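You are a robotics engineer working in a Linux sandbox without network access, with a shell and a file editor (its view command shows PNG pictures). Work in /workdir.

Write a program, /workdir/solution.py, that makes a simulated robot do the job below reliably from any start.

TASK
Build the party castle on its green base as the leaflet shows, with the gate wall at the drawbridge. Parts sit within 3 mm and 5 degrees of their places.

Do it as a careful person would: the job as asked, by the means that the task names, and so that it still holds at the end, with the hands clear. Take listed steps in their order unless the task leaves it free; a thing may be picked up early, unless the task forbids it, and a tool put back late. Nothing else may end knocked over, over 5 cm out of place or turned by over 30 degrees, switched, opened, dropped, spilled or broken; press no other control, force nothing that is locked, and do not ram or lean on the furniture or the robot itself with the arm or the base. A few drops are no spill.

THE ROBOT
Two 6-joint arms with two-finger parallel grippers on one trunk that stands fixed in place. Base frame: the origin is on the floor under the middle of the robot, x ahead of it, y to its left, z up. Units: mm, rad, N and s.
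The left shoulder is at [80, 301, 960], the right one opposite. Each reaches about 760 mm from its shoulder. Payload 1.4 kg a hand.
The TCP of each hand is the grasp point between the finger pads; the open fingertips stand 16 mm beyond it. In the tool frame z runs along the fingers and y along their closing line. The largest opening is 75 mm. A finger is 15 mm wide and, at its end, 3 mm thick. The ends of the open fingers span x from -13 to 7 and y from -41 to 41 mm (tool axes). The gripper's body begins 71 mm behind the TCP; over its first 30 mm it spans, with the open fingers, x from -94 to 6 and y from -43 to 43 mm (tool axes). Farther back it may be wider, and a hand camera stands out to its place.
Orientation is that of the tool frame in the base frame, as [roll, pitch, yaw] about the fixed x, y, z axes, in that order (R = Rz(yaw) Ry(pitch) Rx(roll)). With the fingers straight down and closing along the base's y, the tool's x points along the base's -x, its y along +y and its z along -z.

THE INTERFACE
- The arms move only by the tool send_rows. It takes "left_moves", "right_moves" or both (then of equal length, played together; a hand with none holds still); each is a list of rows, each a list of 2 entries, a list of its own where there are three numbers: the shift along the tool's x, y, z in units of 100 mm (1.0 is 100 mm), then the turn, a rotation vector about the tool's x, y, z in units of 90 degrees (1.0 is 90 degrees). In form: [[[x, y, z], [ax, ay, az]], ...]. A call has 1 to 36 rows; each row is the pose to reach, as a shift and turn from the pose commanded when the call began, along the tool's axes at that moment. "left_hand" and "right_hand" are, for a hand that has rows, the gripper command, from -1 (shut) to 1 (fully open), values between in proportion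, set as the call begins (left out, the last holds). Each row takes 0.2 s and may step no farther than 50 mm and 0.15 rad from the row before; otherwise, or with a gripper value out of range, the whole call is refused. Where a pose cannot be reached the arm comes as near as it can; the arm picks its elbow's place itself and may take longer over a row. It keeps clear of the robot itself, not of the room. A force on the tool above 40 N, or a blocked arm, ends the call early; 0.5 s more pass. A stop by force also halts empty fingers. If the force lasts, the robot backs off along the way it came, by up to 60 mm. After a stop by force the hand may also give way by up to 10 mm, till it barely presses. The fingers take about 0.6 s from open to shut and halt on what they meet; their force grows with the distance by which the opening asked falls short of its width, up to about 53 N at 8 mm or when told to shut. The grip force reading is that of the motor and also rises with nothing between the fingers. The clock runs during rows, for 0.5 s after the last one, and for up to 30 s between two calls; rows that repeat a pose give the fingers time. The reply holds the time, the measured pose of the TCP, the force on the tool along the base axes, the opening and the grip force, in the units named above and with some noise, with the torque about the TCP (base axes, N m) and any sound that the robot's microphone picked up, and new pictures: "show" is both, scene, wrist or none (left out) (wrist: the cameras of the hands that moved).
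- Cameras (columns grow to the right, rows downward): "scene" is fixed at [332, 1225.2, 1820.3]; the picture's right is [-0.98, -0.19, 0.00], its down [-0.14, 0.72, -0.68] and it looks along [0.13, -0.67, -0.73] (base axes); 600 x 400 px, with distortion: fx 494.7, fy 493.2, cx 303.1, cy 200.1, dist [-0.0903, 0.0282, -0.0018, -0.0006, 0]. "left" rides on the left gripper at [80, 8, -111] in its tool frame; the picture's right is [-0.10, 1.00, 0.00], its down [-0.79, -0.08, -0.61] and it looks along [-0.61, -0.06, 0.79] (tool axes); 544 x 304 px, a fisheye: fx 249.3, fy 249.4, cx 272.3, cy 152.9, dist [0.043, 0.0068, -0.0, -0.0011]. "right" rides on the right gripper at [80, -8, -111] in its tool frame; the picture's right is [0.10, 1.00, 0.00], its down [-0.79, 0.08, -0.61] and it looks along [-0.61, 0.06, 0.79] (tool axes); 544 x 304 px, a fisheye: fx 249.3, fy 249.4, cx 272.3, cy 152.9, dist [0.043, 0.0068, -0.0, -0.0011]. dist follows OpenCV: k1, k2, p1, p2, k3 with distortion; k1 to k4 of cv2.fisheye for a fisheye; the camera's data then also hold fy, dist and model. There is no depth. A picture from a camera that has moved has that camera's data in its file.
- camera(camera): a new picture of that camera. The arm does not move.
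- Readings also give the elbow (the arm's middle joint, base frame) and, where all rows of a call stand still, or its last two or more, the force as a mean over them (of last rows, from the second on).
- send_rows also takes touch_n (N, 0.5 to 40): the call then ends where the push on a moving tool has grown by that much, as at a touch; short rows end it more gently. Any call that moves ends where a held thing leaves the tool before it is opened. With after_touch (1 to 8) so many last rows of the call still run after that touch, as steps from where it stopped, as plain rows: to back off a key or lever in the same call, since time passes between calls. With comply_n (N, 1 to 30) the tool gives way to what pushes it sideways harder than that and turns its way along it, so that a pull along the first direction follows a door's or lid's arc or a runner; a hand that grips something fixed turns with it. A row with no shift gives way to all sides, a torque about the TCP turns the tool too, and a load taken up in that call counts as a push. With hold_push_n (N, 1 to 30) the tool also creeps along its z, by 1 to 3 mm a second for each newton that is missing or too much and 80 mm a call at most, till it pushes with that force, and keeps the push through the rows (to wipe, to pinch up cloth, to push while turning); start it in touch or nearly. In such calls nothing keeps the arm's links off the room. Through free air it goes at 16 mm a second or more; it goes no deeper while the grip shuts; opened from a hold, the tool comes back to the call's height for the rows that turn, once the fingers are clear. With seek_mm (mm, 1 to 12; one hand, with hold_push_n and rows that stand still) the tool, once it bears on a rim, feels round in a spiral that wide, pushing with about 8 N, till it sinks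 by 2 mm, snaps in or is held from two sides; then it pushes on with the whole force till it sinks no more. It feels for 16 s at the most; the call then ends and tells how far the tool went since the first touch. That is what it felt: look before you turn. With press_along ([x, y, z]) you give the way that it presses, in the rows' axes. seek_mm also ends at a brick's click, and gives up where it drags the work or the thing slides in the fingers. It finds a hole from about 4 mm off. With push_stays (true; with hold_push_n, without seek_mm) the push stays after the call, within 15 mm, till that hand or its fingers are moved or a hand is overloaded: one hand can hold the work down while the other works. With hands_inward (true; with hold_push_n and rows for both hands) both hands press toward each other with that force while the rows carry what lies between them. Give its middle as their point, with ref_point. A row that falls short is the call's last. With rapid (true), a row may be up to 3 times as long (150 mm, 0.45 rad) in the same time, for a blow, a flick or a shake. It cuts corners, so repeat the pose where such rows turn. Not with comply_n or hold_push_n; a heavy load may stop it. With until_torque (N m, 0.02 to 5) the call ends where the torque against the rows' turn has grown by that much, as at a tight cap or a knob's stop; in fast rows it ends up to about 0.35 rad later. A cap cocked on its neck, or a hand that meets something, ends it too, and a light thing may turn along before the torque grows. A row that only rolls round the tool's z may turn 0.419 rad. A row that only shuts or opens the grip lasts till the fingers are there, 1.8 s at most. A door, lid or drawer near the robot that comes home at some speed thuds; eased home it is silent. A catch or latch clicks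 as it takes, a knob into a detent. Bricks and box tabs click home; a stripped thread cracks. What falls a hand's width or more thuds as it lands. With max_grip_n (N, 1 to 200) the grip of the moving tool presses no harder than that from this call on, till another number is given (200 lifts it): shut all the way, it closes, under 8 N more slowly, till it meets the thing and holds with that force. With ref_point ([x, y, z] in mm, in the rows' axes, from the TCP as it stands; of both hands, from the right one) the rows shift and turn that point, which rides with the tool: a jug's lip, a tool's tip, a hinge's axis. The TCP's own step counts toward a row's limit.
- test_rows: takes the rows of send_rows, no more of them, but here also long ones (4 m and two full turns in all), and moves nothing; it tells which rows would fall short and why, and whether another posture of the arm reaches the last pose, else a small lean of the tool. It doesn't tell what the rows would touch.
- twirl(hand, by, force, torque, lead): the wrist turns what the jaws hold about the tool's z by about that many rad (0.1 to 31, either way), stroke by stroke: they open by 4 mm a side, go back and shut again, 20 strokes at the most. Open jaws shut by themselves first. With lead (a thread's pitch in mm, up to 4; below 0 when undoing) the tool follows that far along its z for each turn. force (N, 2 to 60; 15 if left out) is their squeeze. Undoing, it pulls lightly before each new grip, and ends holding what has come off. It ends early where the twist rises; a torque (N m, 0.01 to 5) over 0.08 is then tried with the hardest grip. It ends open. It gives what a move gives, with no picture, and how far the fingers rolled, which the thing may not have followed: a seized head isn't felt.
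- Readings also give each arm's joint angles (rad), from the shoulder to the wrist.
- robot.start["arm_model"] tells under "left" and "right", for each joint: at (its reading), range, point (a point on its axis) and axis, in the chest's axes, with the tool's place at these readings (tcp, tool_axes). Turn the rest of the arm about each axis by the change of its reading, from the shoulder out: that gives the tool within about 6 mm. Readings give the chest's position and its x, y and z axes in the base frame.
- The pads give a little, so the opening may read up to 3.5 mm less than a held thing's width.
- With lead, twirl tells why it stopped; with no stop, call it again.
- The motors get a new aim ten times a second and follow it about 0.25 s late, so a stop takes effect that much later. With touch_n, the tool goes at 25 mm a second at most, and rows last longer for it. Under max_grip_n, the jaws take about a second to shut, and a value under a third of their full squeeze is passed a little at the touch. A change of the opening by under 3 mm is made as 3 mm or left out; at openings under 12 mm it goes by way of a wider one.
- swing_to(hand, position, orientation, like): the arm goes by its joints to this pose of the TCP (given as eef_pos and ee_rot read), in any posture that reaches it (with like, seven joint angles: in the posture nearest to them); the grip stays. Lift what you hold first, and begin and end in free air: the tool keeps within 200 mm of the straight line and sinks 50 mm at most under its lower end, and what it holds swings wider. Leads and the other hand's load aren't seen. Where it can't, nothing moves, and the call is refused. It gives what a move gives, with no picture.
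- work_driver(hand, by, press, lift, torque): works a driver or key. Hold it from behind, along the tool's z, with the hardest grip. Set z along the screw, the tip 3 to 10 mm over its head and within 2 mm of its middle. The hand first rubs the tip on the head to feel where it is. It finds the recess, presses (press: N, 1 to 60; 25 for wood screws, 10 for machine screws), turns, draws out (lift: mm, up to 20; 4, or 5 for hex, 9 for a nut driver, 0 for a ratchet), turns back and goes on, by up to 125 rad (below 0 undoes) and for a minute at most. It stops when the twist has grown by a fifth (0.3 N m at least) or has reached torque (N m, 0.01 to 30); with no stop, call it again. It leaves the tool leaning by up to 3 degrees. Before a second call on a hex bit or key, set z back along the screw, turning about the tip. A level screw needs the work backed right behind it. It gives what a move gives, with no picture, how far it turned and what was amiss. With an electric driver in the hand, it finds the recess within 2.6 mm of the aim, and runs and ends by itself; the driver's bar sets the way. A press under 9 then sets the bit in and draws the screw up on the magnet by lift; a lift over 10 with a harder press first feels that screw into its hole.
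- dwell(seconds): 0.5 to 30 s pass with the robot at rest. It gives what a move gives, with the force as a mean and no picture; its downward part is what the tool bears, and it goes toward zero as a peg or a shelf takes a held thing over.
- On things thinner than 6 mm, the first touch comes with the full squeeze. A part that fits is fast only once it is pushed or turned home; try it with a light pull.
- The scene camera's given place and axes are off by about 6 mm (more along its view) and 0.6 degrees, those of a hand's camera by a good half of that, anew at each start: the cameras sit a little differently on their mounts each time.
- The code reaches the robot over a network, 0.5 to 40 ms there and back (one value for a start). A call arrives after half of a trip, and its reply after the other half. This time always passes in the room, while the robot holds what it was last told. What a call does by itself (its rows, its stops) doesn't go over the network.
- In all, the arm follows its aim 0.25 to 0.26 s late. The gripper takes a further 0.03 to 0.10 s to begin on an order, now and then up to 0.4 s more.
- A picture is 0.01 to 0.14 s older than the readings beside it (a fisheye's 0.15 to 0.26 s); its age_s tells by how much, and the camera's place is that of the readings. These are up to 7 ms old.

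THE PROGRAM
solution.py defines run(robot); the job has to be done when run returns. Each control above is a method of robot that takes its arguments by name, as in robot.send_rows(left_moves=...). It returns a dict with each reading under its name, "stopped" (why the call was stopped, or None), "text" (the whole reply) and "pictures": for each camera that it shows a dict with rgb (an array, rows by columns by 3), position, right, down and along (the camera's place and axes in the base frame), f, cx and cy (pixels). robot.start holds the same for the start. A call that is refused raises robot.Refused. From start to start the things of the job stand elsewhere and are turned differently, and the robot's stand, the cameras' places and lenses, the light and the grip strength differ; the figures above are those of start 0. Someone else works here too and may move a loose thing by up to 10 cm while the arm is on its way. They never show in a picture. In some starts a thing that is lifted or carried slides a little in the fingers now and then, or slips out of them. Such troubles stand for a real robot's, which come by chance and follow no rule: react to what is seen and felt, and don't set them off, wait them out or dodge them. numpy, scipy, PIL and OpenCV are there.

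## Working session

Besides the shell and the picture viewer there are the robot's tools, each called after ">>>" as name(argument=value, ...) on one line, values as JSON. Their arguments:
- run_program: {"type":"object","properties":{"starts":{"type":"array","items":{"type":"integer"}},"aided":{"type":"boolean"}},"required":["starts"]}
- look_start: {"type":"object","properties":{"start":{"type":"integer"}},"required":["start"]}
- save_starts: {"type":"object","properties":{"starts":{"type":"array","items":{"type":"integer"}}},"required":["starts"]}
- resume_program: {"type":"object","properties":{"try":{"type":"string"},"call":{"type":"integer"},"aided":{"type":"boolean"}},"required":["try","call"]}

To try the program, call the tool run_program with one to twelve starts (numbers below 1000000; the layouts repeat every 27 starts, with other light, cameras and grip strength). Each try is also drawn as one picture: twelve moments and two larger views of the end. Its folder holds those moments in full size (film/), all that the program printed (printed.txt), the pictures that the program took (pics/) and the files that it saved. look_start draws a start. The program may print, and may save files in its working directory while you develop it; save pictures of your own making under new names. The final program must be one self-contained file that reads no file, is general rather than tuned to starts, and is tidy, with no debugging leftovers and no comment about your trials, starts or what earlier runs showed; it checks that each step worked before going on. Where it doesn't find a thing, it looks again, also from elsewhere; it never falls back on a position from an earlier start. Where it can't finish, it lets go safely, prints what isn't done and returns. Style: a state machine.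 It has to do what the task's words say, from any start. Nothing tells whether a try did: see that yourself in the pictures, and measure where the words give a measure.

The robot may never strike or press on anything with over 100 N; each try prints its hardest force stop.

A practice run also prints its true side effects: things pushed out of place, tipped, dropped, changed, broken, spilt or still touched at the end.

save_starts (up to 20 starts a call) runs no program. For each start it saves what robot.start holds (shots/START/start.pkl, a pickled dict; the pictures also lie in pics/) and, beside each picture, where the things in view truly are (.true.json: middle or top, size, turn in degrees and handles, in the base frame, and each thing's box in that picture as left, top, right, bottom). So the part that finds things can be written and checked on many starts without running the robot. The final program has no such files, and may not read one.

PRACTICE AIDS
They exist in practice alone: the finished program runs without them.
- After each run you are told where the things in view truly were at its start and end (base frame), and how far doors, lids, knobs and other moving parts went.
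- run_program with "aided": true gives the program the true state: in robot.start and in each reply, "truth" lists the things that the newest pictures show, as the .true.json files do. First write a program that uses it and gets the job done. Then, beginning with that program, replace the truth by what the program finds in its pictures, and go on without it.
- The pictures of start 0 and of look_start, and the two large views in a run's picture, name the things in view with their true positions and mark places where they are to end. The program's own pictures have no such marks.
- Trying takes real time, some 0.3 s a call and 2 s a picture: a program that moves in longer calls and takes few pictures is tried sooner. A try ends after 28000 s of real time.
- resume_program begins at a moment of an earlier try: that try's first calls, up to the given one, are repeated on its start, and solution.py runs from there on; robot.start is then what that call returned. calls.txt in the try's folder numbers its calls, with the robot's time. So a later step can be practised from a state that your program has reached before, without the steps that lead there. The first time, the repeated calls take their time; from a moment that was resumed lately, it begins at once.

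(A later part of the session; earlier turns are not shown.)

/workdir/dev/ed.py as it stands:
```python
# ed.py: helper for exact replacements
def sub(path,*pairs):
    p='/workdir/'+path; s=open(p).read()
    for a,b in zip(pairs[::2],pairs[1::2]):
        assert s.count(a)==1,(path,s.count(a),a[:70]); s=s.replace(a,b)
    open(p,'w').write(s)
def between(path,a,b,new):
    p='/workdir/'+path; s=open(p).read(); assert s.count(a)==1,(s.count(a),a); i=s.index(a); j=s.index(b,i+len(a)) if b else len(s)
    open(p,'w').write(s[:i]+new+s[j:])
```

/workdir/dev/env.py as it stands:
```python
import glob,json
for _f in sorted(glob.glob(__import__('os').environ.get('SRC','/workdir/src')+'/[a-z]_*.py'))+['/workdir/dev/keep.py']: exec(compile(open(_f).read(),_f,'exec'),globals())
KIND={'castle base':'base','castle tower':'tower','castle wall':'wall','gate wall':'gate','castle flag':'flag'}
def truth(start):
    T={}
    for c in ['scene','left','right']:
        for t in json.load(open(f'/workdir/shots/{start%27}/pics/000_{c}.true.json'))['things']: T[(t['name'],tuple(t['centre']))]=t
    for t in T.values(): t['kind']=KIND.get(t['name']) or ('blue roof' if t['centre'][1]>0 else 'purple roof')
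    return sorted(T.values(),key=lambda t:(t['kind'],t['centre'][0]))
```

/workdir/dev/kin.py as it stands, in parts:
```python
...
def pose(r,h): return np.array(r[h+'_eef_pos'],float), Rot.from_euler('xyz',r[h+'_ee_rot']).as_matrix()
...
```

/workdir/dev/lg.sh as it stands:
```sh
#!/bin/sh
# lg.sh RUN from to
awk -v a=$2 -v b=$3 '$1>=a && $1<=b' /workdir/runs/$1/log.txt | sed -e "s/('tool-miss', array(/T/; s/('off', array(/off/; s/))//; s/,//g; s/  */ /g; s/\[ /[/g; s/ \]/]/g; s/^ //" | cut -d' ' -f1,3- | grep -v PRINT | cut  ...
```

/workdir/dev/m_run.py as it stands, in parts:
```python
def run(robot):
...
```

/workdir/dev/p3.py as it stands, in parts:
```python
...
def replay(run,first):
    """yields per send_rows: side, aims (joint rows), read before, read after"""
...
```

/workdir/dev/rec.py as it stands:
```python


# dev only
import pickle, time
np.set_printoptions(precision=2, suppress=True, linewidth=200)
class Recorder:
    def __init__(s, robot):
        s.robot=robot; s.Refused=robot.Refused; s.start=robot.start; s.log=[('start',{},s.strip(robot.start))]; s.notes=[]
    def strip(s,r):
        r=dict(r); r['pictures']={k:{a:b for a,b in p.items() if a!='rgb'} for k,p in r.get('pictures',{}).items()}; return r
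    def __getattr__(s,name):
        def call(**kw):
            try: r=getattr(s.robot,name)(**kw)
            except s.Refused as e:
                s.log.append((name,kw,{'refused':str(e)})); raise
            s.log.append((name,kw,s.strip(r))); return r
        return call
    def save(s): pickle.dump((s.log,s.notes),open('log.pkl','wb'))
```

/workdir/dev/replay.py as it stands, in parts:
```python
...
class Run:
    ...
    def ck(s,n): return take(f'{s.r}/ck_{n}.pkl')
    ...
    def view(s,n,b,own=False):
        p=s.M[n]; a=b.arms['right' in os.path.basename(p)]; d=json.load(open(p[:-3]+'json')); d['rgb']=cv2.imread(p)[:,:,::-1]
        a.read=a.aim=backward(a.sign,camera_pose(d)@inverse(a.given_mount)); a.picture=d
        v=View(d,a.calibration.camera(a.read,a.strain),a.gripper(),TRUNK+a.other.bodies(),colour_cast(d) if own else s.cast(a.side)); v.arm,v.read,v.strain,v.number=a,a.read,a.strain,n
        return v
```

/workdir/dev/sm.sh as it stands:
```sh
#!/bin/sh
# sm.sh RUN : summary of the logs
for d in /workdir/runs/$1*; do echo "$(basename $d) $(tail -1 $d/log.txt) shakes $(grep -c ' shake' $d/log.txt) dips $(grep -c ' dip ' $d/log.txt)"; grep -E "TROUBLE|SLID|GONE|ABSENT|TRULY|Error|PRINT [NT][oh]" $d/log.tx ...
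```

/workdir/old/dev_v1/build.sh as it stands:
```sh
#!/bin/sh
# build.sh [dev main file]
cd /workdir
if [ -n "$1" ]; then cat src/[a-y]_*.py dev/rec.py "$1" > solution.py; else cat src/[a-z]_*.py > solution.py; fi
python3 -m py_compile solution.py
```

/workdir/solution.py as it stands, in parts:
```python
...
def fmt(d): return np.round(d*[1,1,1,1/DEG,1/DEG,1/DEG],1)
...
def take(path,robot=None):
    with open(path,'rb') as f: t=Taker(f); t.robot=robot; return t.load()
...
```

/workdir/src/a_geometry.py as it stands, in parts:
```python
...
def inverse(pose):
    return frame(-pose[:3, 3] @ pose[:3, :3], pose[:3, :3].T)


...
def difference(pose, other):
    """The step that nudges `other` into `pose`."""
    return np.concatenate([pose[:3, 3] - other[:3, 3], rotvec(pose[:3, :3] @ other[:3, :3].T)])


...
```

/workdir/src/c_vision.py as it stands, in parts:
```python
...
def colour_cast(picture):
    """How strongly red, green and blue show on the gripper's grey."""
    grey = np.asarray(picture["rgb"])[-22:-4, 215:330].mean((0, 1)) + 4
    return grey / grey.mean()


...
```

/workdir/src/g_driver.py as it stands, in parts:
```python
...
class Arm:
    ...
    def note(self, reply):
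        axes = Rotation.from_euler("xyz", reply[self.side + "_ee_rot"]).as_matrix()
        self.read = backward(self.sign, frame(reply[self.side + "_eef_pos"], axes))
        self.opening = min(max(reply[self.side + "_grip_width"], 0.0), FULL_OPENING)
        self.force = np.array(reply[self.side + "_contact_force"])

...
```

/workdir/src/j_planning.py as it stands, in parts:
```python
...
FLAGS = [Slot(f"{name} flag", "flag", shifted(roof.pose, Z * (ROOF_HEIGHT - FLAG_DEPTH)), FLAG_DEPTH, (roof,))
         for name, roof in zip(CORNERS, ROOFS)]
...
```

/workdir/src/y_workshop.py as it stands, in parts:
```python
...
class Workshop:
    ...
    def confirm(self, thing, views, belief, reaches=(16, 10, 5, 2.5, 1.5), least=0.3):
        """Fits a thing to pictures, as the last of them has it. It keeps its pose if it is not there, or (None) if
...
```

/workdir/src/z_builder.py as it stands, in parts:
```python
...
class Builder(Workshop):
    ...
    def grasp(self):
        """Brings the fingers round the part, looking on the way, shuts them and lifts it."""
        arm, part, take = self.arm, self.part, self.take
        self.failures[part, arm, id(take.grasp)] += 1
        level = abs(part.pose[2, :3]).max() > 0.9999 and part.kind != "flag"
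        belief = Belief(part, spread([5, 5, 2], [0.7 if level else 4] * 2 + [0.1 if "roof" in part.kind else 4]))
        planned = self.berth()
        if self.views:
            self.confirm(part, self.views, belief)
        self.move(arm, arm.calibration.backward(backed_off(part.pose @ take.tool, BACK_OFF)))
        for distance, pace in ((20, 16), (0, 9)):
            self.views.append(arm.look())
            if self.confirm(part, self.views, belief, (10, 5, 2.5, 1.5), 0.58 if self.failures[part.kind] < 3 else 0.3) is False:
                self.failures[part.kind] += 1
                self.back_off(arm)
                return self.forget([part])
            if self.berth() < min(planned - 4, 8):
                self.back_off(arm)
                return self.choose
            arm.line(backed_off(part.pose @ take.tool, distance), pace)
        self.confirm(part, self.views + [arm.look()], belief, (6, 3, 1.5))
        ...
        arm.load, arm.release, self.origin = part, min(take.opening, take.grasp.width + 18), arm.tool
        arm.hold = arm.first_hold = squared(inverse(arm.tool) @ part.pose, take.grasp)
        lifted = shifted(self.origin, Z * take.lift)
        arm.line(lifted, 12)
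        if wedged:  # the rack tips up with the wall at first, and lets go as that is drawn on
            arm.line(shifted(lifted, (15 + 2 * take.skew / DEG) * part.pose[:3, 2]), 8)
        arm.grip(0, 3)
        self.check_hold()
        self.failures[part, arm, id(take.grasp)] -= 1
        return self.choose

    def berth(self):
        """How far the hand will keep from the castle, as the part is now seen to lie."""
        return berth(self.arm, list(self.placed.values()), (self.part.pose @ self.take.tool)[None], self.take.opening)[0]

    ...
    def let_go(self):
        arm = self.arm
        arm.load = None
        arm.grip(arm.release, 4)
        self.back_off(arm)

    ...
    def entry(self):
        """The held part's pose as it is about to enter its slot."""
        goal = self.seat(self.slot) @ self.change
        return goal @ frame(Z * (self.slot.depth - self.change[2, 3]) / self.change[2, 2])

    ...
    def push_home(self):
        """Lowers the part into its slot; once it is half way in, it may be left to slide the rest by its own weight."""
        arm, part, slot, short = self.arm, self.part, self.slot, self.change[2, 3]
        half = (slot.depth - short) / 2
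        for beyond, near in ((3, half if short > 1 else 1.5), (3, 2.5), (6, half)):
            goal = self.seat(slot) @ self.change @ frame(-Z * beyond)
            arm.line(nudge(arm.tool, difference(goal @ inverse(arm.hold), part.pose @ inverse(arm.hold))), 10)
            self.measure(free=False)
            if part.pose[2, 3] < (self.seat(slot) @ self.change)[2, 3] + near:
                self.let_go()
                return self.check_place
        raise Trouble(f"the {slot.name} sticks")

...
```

```bash
cd /workdir && cat dev/m_run.py && cat dev/ov.py
```

```text
def run(robot):
    opt=dict(l.split('=') for l in open('/workdir/dev/options.txt').read().split())
    resumed=robot.start.get('clock',0)>0.5
    rec=Recorder(robot); LOG=open('log.txt','w',buffering=1); FITS=[]; t0=time.process_time()
    def log(*a): print(f'{rec.calls:4d} {rec.clock:6.0f}',*a,file=LOG)
    G_['log']=log
    if resumed:
        b=take(opt['resume'],rec); rec.calls=b.call; state=getattr(b,b.state)
        for a in b.arms: a.note(robot.start)
        b.setbacks=(Trouble,robot.Refused,ValueError)
        for s,p in b.placed.items():
            if getattr(p,'stance',None) is None: p.stance=inverse(b.base.pose)@p.pose if s in FLAGS+ROOFS else s.pose
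    else: b=Builder(rec); state=b.prepare
    cur=['']
    NAME={'tower':'castle tower','wall':'castle wall','gate':'gate wall','flag':'castle flag','base':'castle base'}
    def things(t): return t['things'] if isinstance(t,dict) and 'things' in t else [x for v in t.values() for x in things(v)] if isinstance(t,dict) else t
    def true(p):
        if rec.truth is None: return ''
        T=[t for t in things(rec.truth) if t['name']==NAME.get(p.kind,'tower roof')]; c=p.centre
        if not T: return 'true?'
        t=min(T,key=lambda t:norm(t['centre']-c)); per={'tower':90,'wall':180,'gate':180}.get(p.kind,360)
        return f"true {np.int32(np.round(t['centre']-c))} L{t['tilt']}"+('' if 'roof' in p.kind else f" Y{wrap(t['yaw']-yaw_of(p.pose)/DEG,per):.0f}")
    seen={}
    def watch(t):
        now={}
        for x in things(t): now.setdefault(x['name'],[]).append(np.array(x['centre']))
            for c in v:
                if k in seen and ('castle' in k or 'roof' in k or 'gate' in k) and min(norm(c-o) for o in seen[k])>4 and (b.part is None or norm(c-b.part.centre)>45) and (b.take is None or norm(c-b.arm.tool[:3,3])>75) and all(norm(c-q.centre)>9 for q in b.things()) and b.fixtures: log('   TRULY MOVED',k,c)
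            seen.setdefault(k,[]).extend(c for c in v if all(norm(c-o)>1 for o in seen[k]))
    rec.watch=watch
    if 'scene' in opt:
        def scene(r,kw):
            cv2.imwrite(f'sc_{rec.calls}.png',r['pictures']['scene']['rgb'][:,:,::-1]); log('   scene',[(k[0],len(v)) for k,v in kw.items() if k.endswith('moves')],*[np.int32(r[h+'_eef_pos']) for h in SIDES],*[np.round(r[h+'_joint angles'],2) for h in SIDES],*[np.int32(t['centre']) for t in things(r['truth']) if t['name'] in('castle tower','gate wall')])
            if rec.calls>=int(opt['scene']): raise Stop
        rec.scene=scene
    def patch(owner,name):
        def deco(g):
            f=owner[name] if isinstance(owner,dict) else getattr(owner,name)
            h=lambda *a,**k:g(f,*a,**k); h.__name__=name
            owner.__setitem__(name,h) if isinstance(owner,dict) else setattr(owner,name,h)
        return deco
    @patch(Arm,'look')
    def _(f,a):
        v=f(a); v.number=rec.calls; v.side=a.side; return v
    last=[None]
    @patch(G_,'fit')
    def _(f,*a,**k):
        r=f(*a,**k); last[0]=r[0]; return r
    def record(tag):
        by={}
        for s in last[0] or []:
            if len(s.points):
                m=np.full(len(s.points),np.nan); m[s.found]=s.misses()[0]
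                by.setdefault((s.view.number,s.view.side),[]).append(np.column_stack([s.view.project(apply(s.body.pose,s.points)),m]).astype(np.float32))
        for k,v in by.items(): FITS.append((tag,*k,np.vstack(v)))
    def agr(body): return '/'.join(f'{s.agreeing()}:{len(s.points)}' for s in last[0] if s.body is body)
    quiet=[0]
    @patch(Workshop,'gone')
    def _(f,w,v):
        quiet[0]=1; r=f(w,v); quiet[0]=0
        if r: log('   GONE',[(p.kind,np.int32(p.centre).tolist(),true(p)) for p in r])
        return r
    @patch(Workshop,'confirm')
    def _(f,w,th,views,*a,**k):
        p=th.pose; r=f(w,th,views,*a,**k)
        if views and (not quiet[0] or r is False):
            record(cur[0]); log('   confirm',th.kind,r,fmt(difference(th.pose,p)),agr(th),('tool-miss',fmt(difference(w.arm.tool,th.pose@w.take.tool))) if cur[0]=='grasp' and not w.arm.load else '',true(th))
        return r
    @patch(Workshop,'fit_castle')
    def _(f,w,views,part=None,*a,**k):
        if not a:
            w.p0=[v.pose for v in views],w.base.pose; r=f(w,views,part); record(cur[0])
            for s,q in [(None,w.base),*w.placed.items()]:
                if shown(r,q) is False or cur[0]=='inspect': log('   ABSENT' if shown(r,q) is False else '   seen',s and s.name,agr(q),fmt(difference(q.pose,w.base.pose@s.pose)) if s else '',true(q))
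            return r
        p,B=w.p0; r=f(w,views,part,*a,**k); record(cur[0])
        log('   castle base',agr(w.base),fmt(difference(w.base.pose,B))[[0,1,5]],'part',agr(part),'cam',*[norm(difference(v.pose,q)[:3]).round(1) for v,q in zip(views,p)],*(('off',fmt(difference(part.pose,w.seat(w.slot)))) if part and (cur[0]!='line_up' or part.pose[2,3]<w.entry()[2,3]+5) else ()),true(part))
        return r
    @patch(Workshop,'find_slide')
    def _(f,w,a,views):
        p=a.load.pose; f(w,a,views); d=difference(a.load.pose,p)
        if len(views)==1 or norm(d[:3])>3:
            last[0]=[Sighting(v,a.load,w.things()) for v in views]; [s.search(1.5) for s in last[0]]; record('slide')
            log('   SLID' if norm(d[:3])>5 else '   hold',fmt(d),agr(a.load),a.opening,true(a.load))
    @patch(Builder,'watch_flag')
    def _(f,w):
        r=f(w); log('   flag twist %.1f'%(w.twist/DEG),'lean %.1f'%(lean_of(w.part.pose)/DEG),agr(w.part),'tool-miss',fmt(difference(r,w.take.pose@w.take.tool)),'touch %.1f'%touching(r,w.part.pose,w.excess),true(w.part)); return r
    @patch(Builder,'look_at_flag')
    def _(f,w,views):
        r=f(w,views)
        if cur[0]=='check_flag': record('flag'); log('   look',w.slot.name,len(views),'twist %.1f'%(w.twist/DEG),'lean %.1f'%(lean_of(w.part.pose)/DEG),'share %.2f'%r,agr(w.part),true(w.part),*[np.round(unit(v.pose[:3,3]-w.part.centre)@w.part.pose[:3,:3],1) for v in views])
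        return r
    @patch(Arm,'send')
    def _(f,a,aims,*x,**k):
        a0=a.aim
        try: return f(a,aims,*x,**k)
        except Trouble as e:
            if 'reach' in str(e): keep((a.sign,a0,np.array(aims),a.other.read,str(e)),f'reach_{rec.calls}.pkl')
            raise
    @patch(Arm,'dipped')
    def _(f,a,h):
        r=f(a,h); log('     miss',np.round(difference(r[1],b.entry())*[1,1,1,1/DEG,1/DEG,1/DEG],2)[[0,1,3,4,5]],'h %.1f'%(a.load.pose[2,3]-h),'hold',fmt(difference(a.hold,inverse(b.take.grasp.tool)))); return r
    for n in('shake_to','dip','trim','shake'):
        @patch(Arm,n)
        def _(f,a,*x,n=n):
            r=f(a,*x); log('    ',n,*((np.flatnonzero(x[1])+1,) if n=='shake' else ('F',a.force))); return r
    @patch(Arm,'grip')
    def _(f,a,o,*x,**k):
        r=f(a,o,*x,**k)
        if cur[0] in('grasp','push_home','set_down','turn_flag'): log('   grip',o,'->',a.opening,'F',a.force,*(['sag %.1f'%(b.origin[2,3]+b.take.lift-a.tool[2,3])] if a.load and cur[0]=='grasp' else []))
        return r
    @patch(Workshop,'recognise')
    def _(f,w,views):
        n=len(w.parts); f(w,views); log('   found',*[f'{p.kind}{np.int32(p.centre)}L{lean_of(p.pose)/DEG:.0f}' for p in w.parts[n:]],[(x.kind,np.int32(x.pose[:2,3]).tolist()) for x in w.fixtures],'missing',dict(w.missing()))
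        if w.missing() and 'views' in opt or opt.get('views')=='2': keep(w,f'views_{rec.calls}.pkl')
    class Stop(Exception): pass
    STATES=[n for n in vars(Builder) if n in 'prepare take_stock choose approach grasp set_down carry line_up push_home check_place recover finish post_observer inspect turn_flag reach_flag check_flag'.split()]
    for n in STATES:
        @patch(Builder,n)
        def _(f,w,n=n):
            cur[0]=n
            if n in('choose','recover'):
                w.call=rec.calls; w.state=n; w.sightings=None; v=w.views; w.views=[]; keep(w,f'ck_{rec.calls}.pkl'); w.views=v
                with open('fits.pkl','wb') as o: pickle.dump(FITS,o)
            if len(w.placed)>=int(opt.get('parts',99)) and n=='choose' or w.troubles>int(opt.get('troubles',99)): raise Stop
            log(n.upper()); t=time.process_time()
            try: r=f(w)
            except w.setbacks as e: log('  TROUBLE',e,traceback.format_exc() if isinstance(e,ValueError) else ''); w.said=getattr(w,'said',[])+[f'{rec.calls} {n} {e}'[:90]]; raise
            if n=='choose' and r==w.approach:
                k=w.take; T=k.pose@k.tool
                log('  ->',w.slot.name,np.int32(w.part.centre),k.arm.side,'pinch',k.grasp.pinch,'tilt %.0f'%(math.acos(-T[2,2])/DEG),'in part %.0f'%(math.acos(-k.grasp.tool[2,2])/DEG),'skew %.0f'%(k.skew/DEG),'open',k.opening,'rest',None if w.rest is None else (np.int32(w.rest[:3,3]),round(lean_of(w.rest)/DEG)),'cpu %.0f'%(time.process_time()-t))
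            return r
    G_['print']=lambda *a,**k:(__import__('builtins').print(*a,**k) if k else log('PRINT',*a))
    try: experiment(b) if 'experiment' in G_ else b.run(getattr(b,state.__name__ if not resumed else b.state))
    except Stop: pass
    except Exception: log(traceback.format_exc()); b.said=getattr(b,'said',[])+[traceback.format_exc()[-200:]]
    with open('fits.pkl','wb') as o: pickle.dump(FITS,o)
    b.views=[]; b.sightings=None; keep(b,'end.pkl')
    log('END placed',len(b.placed),'troubles',b.troubles,'cpu',round(time.process_time()-t0))
    __import__('builtins').print(len(b.placed),'placed')
# ov.py RUN call [call...] [-c crop] : overlays of the fits made on the pictures of these calls
import sys,pickle,glob,cv2,numpy as np
a=sys.argv[1:]; crop=0; cols=2; sc=1.5
for k in('-c','-n','-s'):
    if k in a:
        i=a.index(k); v=float(a[i+1]); del a[i:i+2]
        if k=='-c': crop=int(v)
        elif k=='-n': cols=int(v)
        else: sc=v
r=glob.glob('/workdir/runs/'+a[0])[0]; F=pickle.load(open(r+'/fits.pkl','rb')); ims=[]
import os
pics=sorted((p for p in glob.glob(r+'/pics/*.png') if not os.path.basename(p).startswith('000_')),key=lambda p:int(os.path.basename(p).split('_')[0]))
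calls=[int(l.split()[0]) for l in open(r+'/calls.txt') if l.split()[-1]=='camera']; M=dict(zip(calls[::-1],pics[::-1]))
for n in map(int,a[1:]):
    p=[M[n]] if n in M else []
    if not p: print('no picture',n); continue
    im=cv2.resize(cv2.imread(p[0]),None,fx=sc,fy=sc,interpolation=cv2.INTER_CUBIC); f=[x for x in F if x[1]==n]; c=np.array(im.shape[1::-1])/2
    if f:
        P=f[-1][3]; c=(np.median(P[:,:2],0)+.5)*sc
        for u,v,e in P:
            x,y=int(round((u+.5)*sc-.5)),int(round((v+.5)*sc-.5)); im[max(y,0):max(y+1+(sc>2),0),max(x,0):max(x+1+(sc>2),0)]=(0,0,255) if np.isnan(e) else (0,255,255) if abs(e)>1 else (255,255,0)
    if crop: im=cv2.getRectSubPix(im,(crop,crop),(int(c[0]),int(c[1])))
    im=im[::-1,::-1].copy(); cv2.putText(im,f'{n} {f[-1][0] if f else ""}',(3,14),0,.5,(0,255,255),1); ims.append(im)
while len(ims)%cols: ims.append(0*ims[0])
cv2.imwrite('/workdir/viz/a.png',np.vstack([np.hstack(ims[i:i+cols]) for i in range(0,len(ims),cols)]))
```

```bash
cd /workdir && cat > dev/t97.py <<'E'
exec(open('/workdir/dev/replay.py').read())
R=Run('059_start306'); b=R.ck(655); a=b.arm
print('hold',fmt(difference(a.hold,a.first_hold)), 'grasp', fmt(difference(a.hold,inverse(b.take.grasp.tool))))
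for n in (641,645,648,651,654):
    v=R.view(n,b); T=v.pose@inverse(a.calibration.mount); print(n,np.round(T[:3,3],1),np.round(T[:3,2],3),np.round(a.read,3))
for n in (642,646,649,652,655):
    v=R.view(n,b); print(n,np.round(v.pose[:3,3]-b.entry()[:3,3]))
E
python3 dev/t97.py; python3 - <<'E'
import cv2,glob,os,numpy as np
r='/workdir/runs/059_start306'
pics=sorted((p for p in glob.glob(r+'/pics/*.png') if not os.path.basename(p).startswith('000_')),key=lambda p:int(os.path.basename(p).split('_')[0]))
calls=[int(l.split()[0]) for l in open(r+'/calls.txt') if l.split()[-1]=='camera']; M=dict(zip(calls[::-1],pics[::-1]))
ims=[]
for n in (641,645,648,651,654):
    im=cv2.imread(M[n]); im=cv2.resize(im[60:304,200:380],None,fx=1.8,fy=1.8,interpolation=cv2.INTER_CUBIC); cv2.putText(im,str(n),(3,14),0,.5,(0,255,255),1); ims.append(im)
cv2.imwrite('/workdir/viz/a.png',np.hstack(ims))
E
```

```text
hold [-1.4 -0.2 -3.5 -0.4  6.   1.3] grasp [-2.4 -0.2 -4.6 -0.4  6.   1.3]
641 [401.2  16.9 953. ] [-0.19 -0.58 -0.79] [ 0.55  0.55  1.26  1.12  0.96 -1.3 ]
645 [400.7  17.  936.5] [-0.21 -0.57 -0.8 ] [ 0.55  0.59  1.26  1.12  0.95 -1.29]
648 [401.3  16.  930.8] [-0.21 -0.6  -0.77] [ 0.54  0.57  1.32  1.05  0.92 -1.28]
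651 [401.6  15.2 930.7] [-0.2  -0.6  -0.77] [ 0.54  0.57  1.32  1.04  0.93 -1.27]
654 [404.2  11.2 931.1] [-0.19 -0.57 -0.8 ] [ 0.56  0.59  1.29  1.05  0.97 -1.27]
642 [ -68. -108.  136.]
646 [ -68. -108.  136.]
649 [ -68. -108.  136.]
652 [ -68. -108.  136.]
655 [ -68. -108.  136.]
```

View /workdir/viz/a.png

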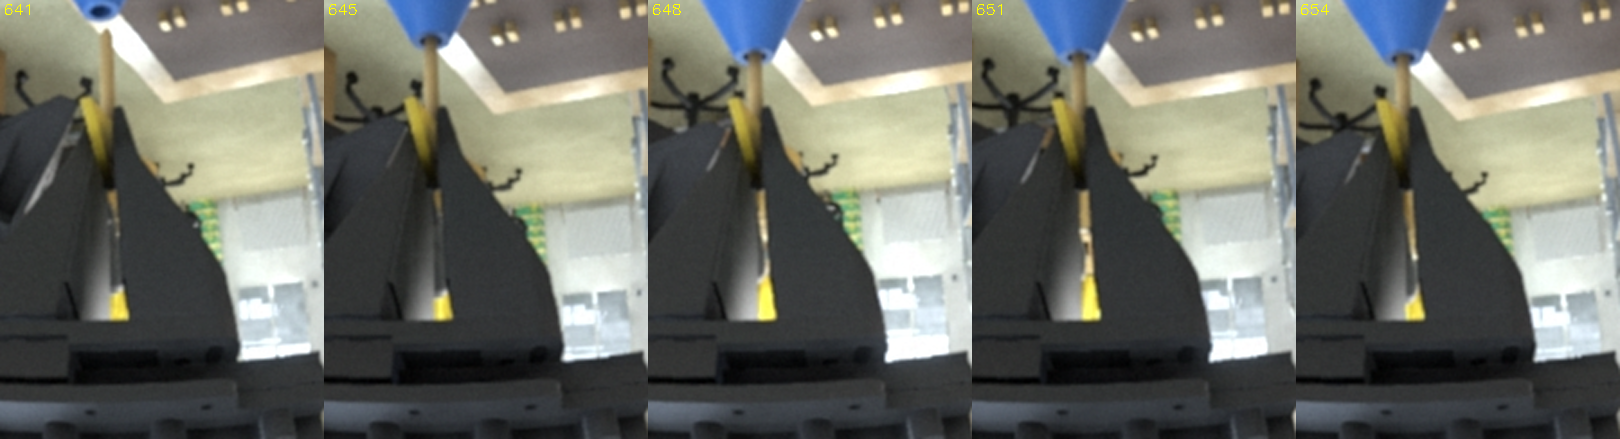

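```bash
cd /workdir && cat > /tmp/e.py <<'E'
exec(open('dev/ed.py').read())
p='src/z_builder.py'
sub(p,'''        planned = self.berth()
        if self.views:''','''        planned, doubts = self.berth(), self.failures[part.kind]
        if self.views:''')
sub(p,'''            if self.confirm(part, self.views, belief, (10, 5, 2.5, 1.5), 0.58 if self.failures[part.kind] < 3 else 0.3) is False:''',
'''            if self.confirm(part, self.views, belief, (10, 5, 2.5, 1.5), 0.58 if doubts < 2 else 0.3) is False and doubts < 4:''')
sub(p,'''        self.failures[part, arm, id(take.grasp)] -= 1
''','''        self.failures[part, arm, id(take.grasp)] -= 1
        self.failures[part.kind] = 0
''')
sub(p,'''        """Lowers the part into its slot; once it is half way in, it may be left to slide the rest by its own weight."""
        arm, part, slot, short = self.arm, self.part, self.slot, self.change[2, 3]
        half = (slot.depth - short) / 2
        for beyond, near in ((3, half if short > 1 else 1.5), (3, 2.5), (6, half)):''','''        """Lowers the part into its slot; once it is well in, it may be left to slide the rest by its own weight."""
        arm, part, slot, short = self.arm, self.part, self.slot, self.change[2, 3]
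        rest = (slot.depth - short) * (0.8 if slot in FLAGS else 0.5)  # a flag that is pulled back may take its roof along
        for beyond, near in ((3, rest if short > 1 else 1.5), (3, rest if slot in FLAGS else 2.5), (6, rest)):''')
sub('dev/m_run.py','''        for a in b.arms: a.note(robot.start)
''','''        for a in b.arms:
            a.note(robot.start)
            if not hasattr(a,'casts'): a.casts=[colour_cast(a.picture)]
''')
E
python3 /tmp/e.py; cat dev/build.sh; cat dev/x1.py | head -20; grep -n "def shown" -A12 src/*.py
```

```text
#!/bin/sh
# build.sh [dev main file]
cd /workdir
if [ -n "$1" ]; then cat src/[a-z]_*.py dev/keep.py "$@" > solution.py; else cat src/[a-z]_*.py > solution.py; fi
python3 -m py_compile solution.py
def experiment(b):
    b.carry(); a=b.arm; q=a.joints-SHOULDER*.04; a.shake_to(q); c0=a.aim.copy(); D=[]; rng=np.random.default_rng(0)
    light=np.array([1,0,0,1,1,1.]); S=SWING*light; sg=np.sign(S)
    pats={'A':[S*x*(-1)**(k+1) for k,x in enumerate(np.linspace(2,.5,8))]+[0*S]*2,
      'B':[S*x*(-1)**(k+1) for k,x in enumerate(np.linspace(1.9,.6,22))]+[0*S]*2,
      'C':[sg*(DRAG*x+y*1e-3) for x,y in[(-1,-25),(-1,-25),(-1,-25),(0,-25),(1,-22),(1,-14),(1,-7),(1,0),(1,0),(1,0),(.3,0)]],
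      'D':[sg*(DRAG*x+y*1e-3) for x,y in[(-1,-20),(-1,-20),(-1,-20),(1,0),(1,0),(1,0),(.3,0)]]}
    for name,p in pats.items():
        for k in range(12):
            c=c0+light*rng.uniform(-6,6,6)*1e-3; a.send([c+x for x in p]); r=a.read.copy(); v=a.look(); rep=b.arm.robot.last
            pose0=v.pose; B=b.base.pose; b.part.pose=v.pose@inverse(a.calibration.mount)@a.hold
            fit([v],[b.base,*b.placed.values()],[Belief(v,CAMERA_DOUBT)],[b.part],(10,5,2.5,1.5))
            D.append((name,c-c0,r,a.read,v.pose@inverse(a.calibration.mount)@a.hold,a.calibration.forward(a.read+a.calibration.bias(a.read))@a.hold,{k:x for k,x in rep.items() if k.startswith(a.side)},camera_pose(a.picture)))
    keep((D,a.given_mount,a.slopes()),'D.pkl')
src/i_finding.py:26:def shown(sightings, body, least=0.3):
src/i_finding.py-27-    """Whether a body is found where it should be: not if clearly less than the `least` share of its edges are.
src/i_finding.py-28-    None if too little of it is in view to tell."""
src/i_finding.py-29-    own = [sighting for sighting in sightings if sighting.body is body]
src/i_finding.py-30-    count, total = sum(sighting.agreeing() for sighting in own), sum(len(sighting.points) for sighting in own)
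src/i_finding.py-31-    return False if count < least * total - 14 else True if count >= max(22, 0.42 * total) else None
src/i_finding.py-32-
src/i_finding.py-33-
src/i_finding.py-34-def spot_base(view):
src/i_finding.py-35-    """The base's pose, flat on the table, from one picture that shows nearly all of it; or None."""
src/i_finding.py-36-    mask = cv2.morphologyEx((paint_of(view, "green") > 0.5).astype(np.uint8), cv2.MORPH_OPEN, np.ones((3, 3)))
src/i_finding.py-37-    _, labels, sizes, _ = cv2.connectedComponentsWithStats(cv2.dilate(mask, np.ones((9, 9))))
src/i_finding.py-38-    found = []
```

```bash
cd /workdir && cat > dev/x3.py <<'E'
def experiment(b):
    b.let_go(); b.run(b.check_place)
E
echo "parts=99 troubles=3 views=1 resume=/workdir/runs/059_start306/ck_655.pkl" > dev/options.txt && dev/build.sh dev/m_run.py dev/x3.py && echo ok
```

```text
ok
```

>>> resume_program(try="059_start306", call=655, aided=true)

```text
start 306: the program ran to its end; ended at 1607 s after 336 calls; force stops 0; side effects: none; picture: runs/060_start306/film.png
truly, at the start (base frame, mm): castle base middle [501.0, 48.0, 739.0], turned 71.0 degrees; castle tower middle [448.0, 581.0, 785.0], turned -156.0 degrees; castle wall middle [501.0, -193.0, 770.0], turned -89.0 degrees; tower roof middle [664.0, 397.0, 757.0], turned -89.0 degrees; castle flag middle [387.0, 263.0, 769.0], turned -90.0 degrees; castle tower middle [541.0, 358.0, 794.0], turned -14.0 degrees; castle wall middle [377.0, -195.0, 770.0], turned -89.0 degrees; tower roof middle [381.0, -319.0, 766.0], turned 29.0 degrees; castle flag middle [449.0, 263.0, 769.0], turned -90.0 degrees; castle tower middle [655.0, 601.0, 785.0], turned 37.0 degrees; castle wall middle [563.0,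 -193.0, 770.0], turned -89.0 degrees; tower roof middle [691.0, -371.0, 757.0], turned 15.0 degrees; castle flag middle [511.0, 263.0, 769.0], turned -90.0 degrees; castle tower middle [488.0, 463.0, 794.0], turned -90.0 degrees; gate wall middle [439.0, -194.0, 778.0], turned -89.0 degrees; tower roof middle [387.0, 429.0, 766.0], turned -164.0 degrees
truly, at the end (base frame, mm): castle base middle [501.0, 48.0, 739.0], turned 71.0 degrees; castle tower middle [452.0, 138.0, 795.0], turned 71.0 degrees; castle wall middle [474.0, -16.0, 779.0], turned 161.0 degrees; tower roof middle [584.0, 93.0, 867.0], turned -122.0 degrees; castle flag middle [546.0, -23.0, 904.0], turned 71.0 degrees; castle tower middle [585.0, 93.0, 795.0], turned -19.0 degrees; castle wall middle [518.0, 116.0, 779.0], turned -19.0 degrees; tower roof middle [540.0, -39.0, 867.0], turned 83.0 degrees; castle flag middle [589.0, 109.0, 904.0], turned 72.0 degrees; castle tower middle [540.0, -39.0, 795.0], turned -19.0 degrees; castle wall middle [429.0, 72.0, 779.0], turned -108.0 degrees; tower roof middle [451.0, 139.0, 867.0], turned 100.0 degrees; castle flag middle [457.0, 155.0, 904.0], turned 71.0 degrees; castle tower middle [407.0, 6.0, 795.0], turned 162.0 degrees; gate wall middle [562.0, 27.0, 787.0], turned -109.0 degrees; tower roof middle [408.0, 5.0, 867.0], turned 60.0 degrees
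16 placed
```

```bash
cd /workdir && dev/lg.sh 060_start306 650 675 200 | head -20; dev/sm.sh 060 160 12; ls runs/060_start306/film | tail -3
```

```text
657 CHECK_PLACE
659 castle base 0:0/108:135 [-1. -0.3 -0.1] part 60:110/59:65 cam 1.5 1.4 off [0. 0.4 1.2 -1.5 1.3 -4.5] true [-18 247 -136] L4 Y-156
659 CHOOSE
659 -> back right flag [502 258 770] left pinch [2. 0. 50.] tilt 11 in part 8 skew 0 open 29.0 rest None cpu 2
659 APPROACH
664 GRASP
664 confirm flag True [-3.3 1.3 -0.4 1.7 2.9 1.4] 48:53 T[41.9 -16.4 153.2 -12.8 -20.2 -4.] true [10 4 0] L4 Y-2
666 confirm flag True [3.1 -0.9 0.4 -1.3 -2.3 -2.6] 51:56/35:80 T[2.7 -6.3 59.9 1.1 1.7 2.5] true [9 5 -1] L4 Y1
668 confirm flag True [-0.4 0.1 -0.8 0.5 0.5 0.7] 42:61/48:79/70:105 T[-1.7 -1.6 17.3 -0.4 0. -0.8] true [9 5 0] L4 Y-0
670 confirm flag True [0.7 0.9 -1. -0. -0.2 -0.1] 45:82/49:81/68:104/69:104 T[-0.3 -1.4 2.2 -0. 0.2 0.1] true [8 4 1] L4 Y0
060_start306  991   1607 END placed 16 troubles 1 cpu 43 shakes 23 dips 6
 863 1349 TRULY MOVED castle flag [419. 19. 904.]
09_1154s.png
10_1424s.png
11_1607s.png
```

```bash
cd /workdir && echo "parts=99 troubles=8 views=1" > dev/options.txt && dev/build.sh dev/m_run.py && cp -r src old/src_061 && cat dev/sm.sh
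```

```text
#!/bin/sh
# sm.sh RUN : summary of the logs
for d in /workdir/runs/$1*; do echo "$(basename $d) $(tail -1 $d/log.txt) shakes $(grep -c ' shake' $d/log.txt) dips $(grep -c ' dip ' $d/log.txt)"; grep -E "TROUBLE|SLID|GONE|ABSENT|TRULY|Error|PRINT [NT][oh]" $d/log.txt | grep -v "castle is built" | sed 's/  */ /g' | cut -c1-${2:-150} | head -${3:-8}; done
```

>>> run_program(starts=[295,313], aided=true)

```text
start 295: the program ran to its end; ended at 1694 s after 1082 calls; force stops 0; side effects: none; picture: runs/061_start295/film.png
truly, at the start (base frame, mm): castle base middle [505.0, 53.0, 739.0], turned -104.0 degrees; castle tower middle [483.0, 582.0, 785.0], turned -138.0 degrees; castle wall middle [548.0, -190.0, 770.0], turned -90.0 degrees; tower roof middle [367.0, 460.0, 762.0], turned -102.0 degrees; castle flag middle [437.0, 263.0, 769.0], turned -90.0 degrees; castle tower middle [535.0, 365.0, 794.0], turned -94.0 degrees; castle wall middle [424.0, -189.0, 770.0], turned -90.0 degrees; tower roof middle [433.0, -320.0, 766.0], turned -70.0 degrees; castle flag middle [499.0, 263.0, 769.0], turned -90.0 degrees; castle tower middle [716.0, 561.0, 752.0], turned 149.0 degrees; castle wall middle [610.0, -191.0, 770.0], turned -90.0 degrees; tower roof middle [596.0, -410.0, 757.0], turned -106.0 degrees; castle flag middle [561.0, 263.0, 769.0], turned -90.0 degrees; castle tower middle [659.0, 361.0, 794.0], turned -6.0 degrees; gate wall middle [486.0, -190.0, 778.0], turned -90.0 degrees; tower roof middle [449.0, 444.0, 766.0], turned -2.0 degrees
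truly, at the end (base frame, mm): castle base middle [505.0, 53.0, 739.0], turned -104.0 degrees; castle tower middle [594.0, 103.0, 795.0], turned 167.0 degrees; castle wall middle [492.0, -16.0, 779.0], turned 166.0 degrees; tower roof middle [594.0, 104.0, 867.0], turned -133.0 degrees; castle flag middle [557.0, -49.0, 904.0], turned -102.0 degrees; castle tower middle [458.0, 136.0, 795.0], turned 166.0 degrees; castle wall middle [525.0, 120.0, 779.0], turned -14.0 degrees; tower roof middle [560.0, -33.0, 867.0], turned 26.0 degrees; castle flag middle [453.0, 121.0, 904.0], turned -104.0 degrees; castle tower middle [425.0, 1.0, 795.0], turned 77.0 degrees; castle wall middle [577.0, 35.0, 779.0], turned -104.0 degrees; tower roof middle [458.0, 137.0, 867.0], turned 48.0 degrees; castle flag middle [420.0, -15.0, 904.0], turned -106.0 degrees; castle tower middle [561.0, -33.0, 795.0], turned -14.0 degrees; gate wall middle [441.0, 68.0, 787.0], turned -104.0 degrees; tower roof middle [425.0, 1.0, 867.0], turned -72.0 degrees
16 placed

start 313: the program ran to its end; ended at 1510 s after 924 calls; force stops 0; side effects: none; picture: runs/061_start313/film.png
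truly, at the start (base frame, mm): castle base middle [361.0, -2.0, 739.0], turned 74.0 degrees; castle tower middle [381.0, 535.0, 785.0], turned 135.0 degrees; castle wall middle [420.0, -267.0, 770.0], turned -92.0 degrees; tower roof middle [573.0, 378.0, 757.0], turned -111.0 degrees; castle flag middle [287.0, 213.0, 769.0], turned -90.0 degrees; castle tower middle [434.0, 323.0, 794.0], turned 70.0 degrees; castle wall middle [296.0, -262.0, 770.0], turned -92.0 degrees; tower roof middle [323.0, -398.0, 766.0], turned -92.0 degrees; castle flag middle [349.0, 213.0, 769.0], turned -90.0 degrees; castle tower middle [505.0, 526.0, 785.0], turned -180.0 degrees; castle wall middle [482.0, -270.0, 770.0], turned -92.0 degrees; tower roof middle [454.0, -440.0, 766.0], turned -97.0 degrees; castle flag middle [411.0, 213.0, 769.0], turned -90.0 degrees; castle tower middle [386.0, 402.0, 794.0], turned -95.0 degrees; gate wall middle [358.0, -264.0, 778.0], turned -92.0 degrees; tower roof middle [245.0, 383.0, 766.0], turned -78.0 degrees
truly, at the end (base frame, mm): castle base middle [361.0, -2.0, 739.0], turned 74.0 degrees; castle tower middle [308.0, 87.0, 795.0], turned -16.0 degrees; castle wall middle [288.0, 20.0, 779.0], turned -106.0 degrees; tower roof middle [443.0, 48.0, 867.0], turned -58.0 degrees; castle flag middle [447.0, 64.0, 904.0], turned 75.0 degrees; castle tower middle [442.0, 48.0, 795.0], turned -106.0 degrees; castle wall middle [375.0, 67.0, 779.0], turned 164.0 degrees; tower roof middle [307.0, 87.0, 867.0], turned 88.0 degrees; castle flag middle [312.0, 104.0, 904.0], turned 75.0 degrees; castle tower middle [269.0, -48.0, 795.0], turned -16.0 degrees; castle wall middle [336.0, -67.0, 779.0], turned 164.0 degrees; tower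 roof middle [404.0, -87.0, 867.0], turned 5.0 degrees; castle flag middle [409.0, -71.0, 904.0], turned 75.0 degrees; castle tower middle [404.0, -87.0, 795.0], turned 74.0 degrees; gate wall middle [424.0, -19.0, 787.0], turned -106.0 degrees; tower roof middle [269.0, -47.0, 867.0], turned -122.0 degrees
16 placed
```

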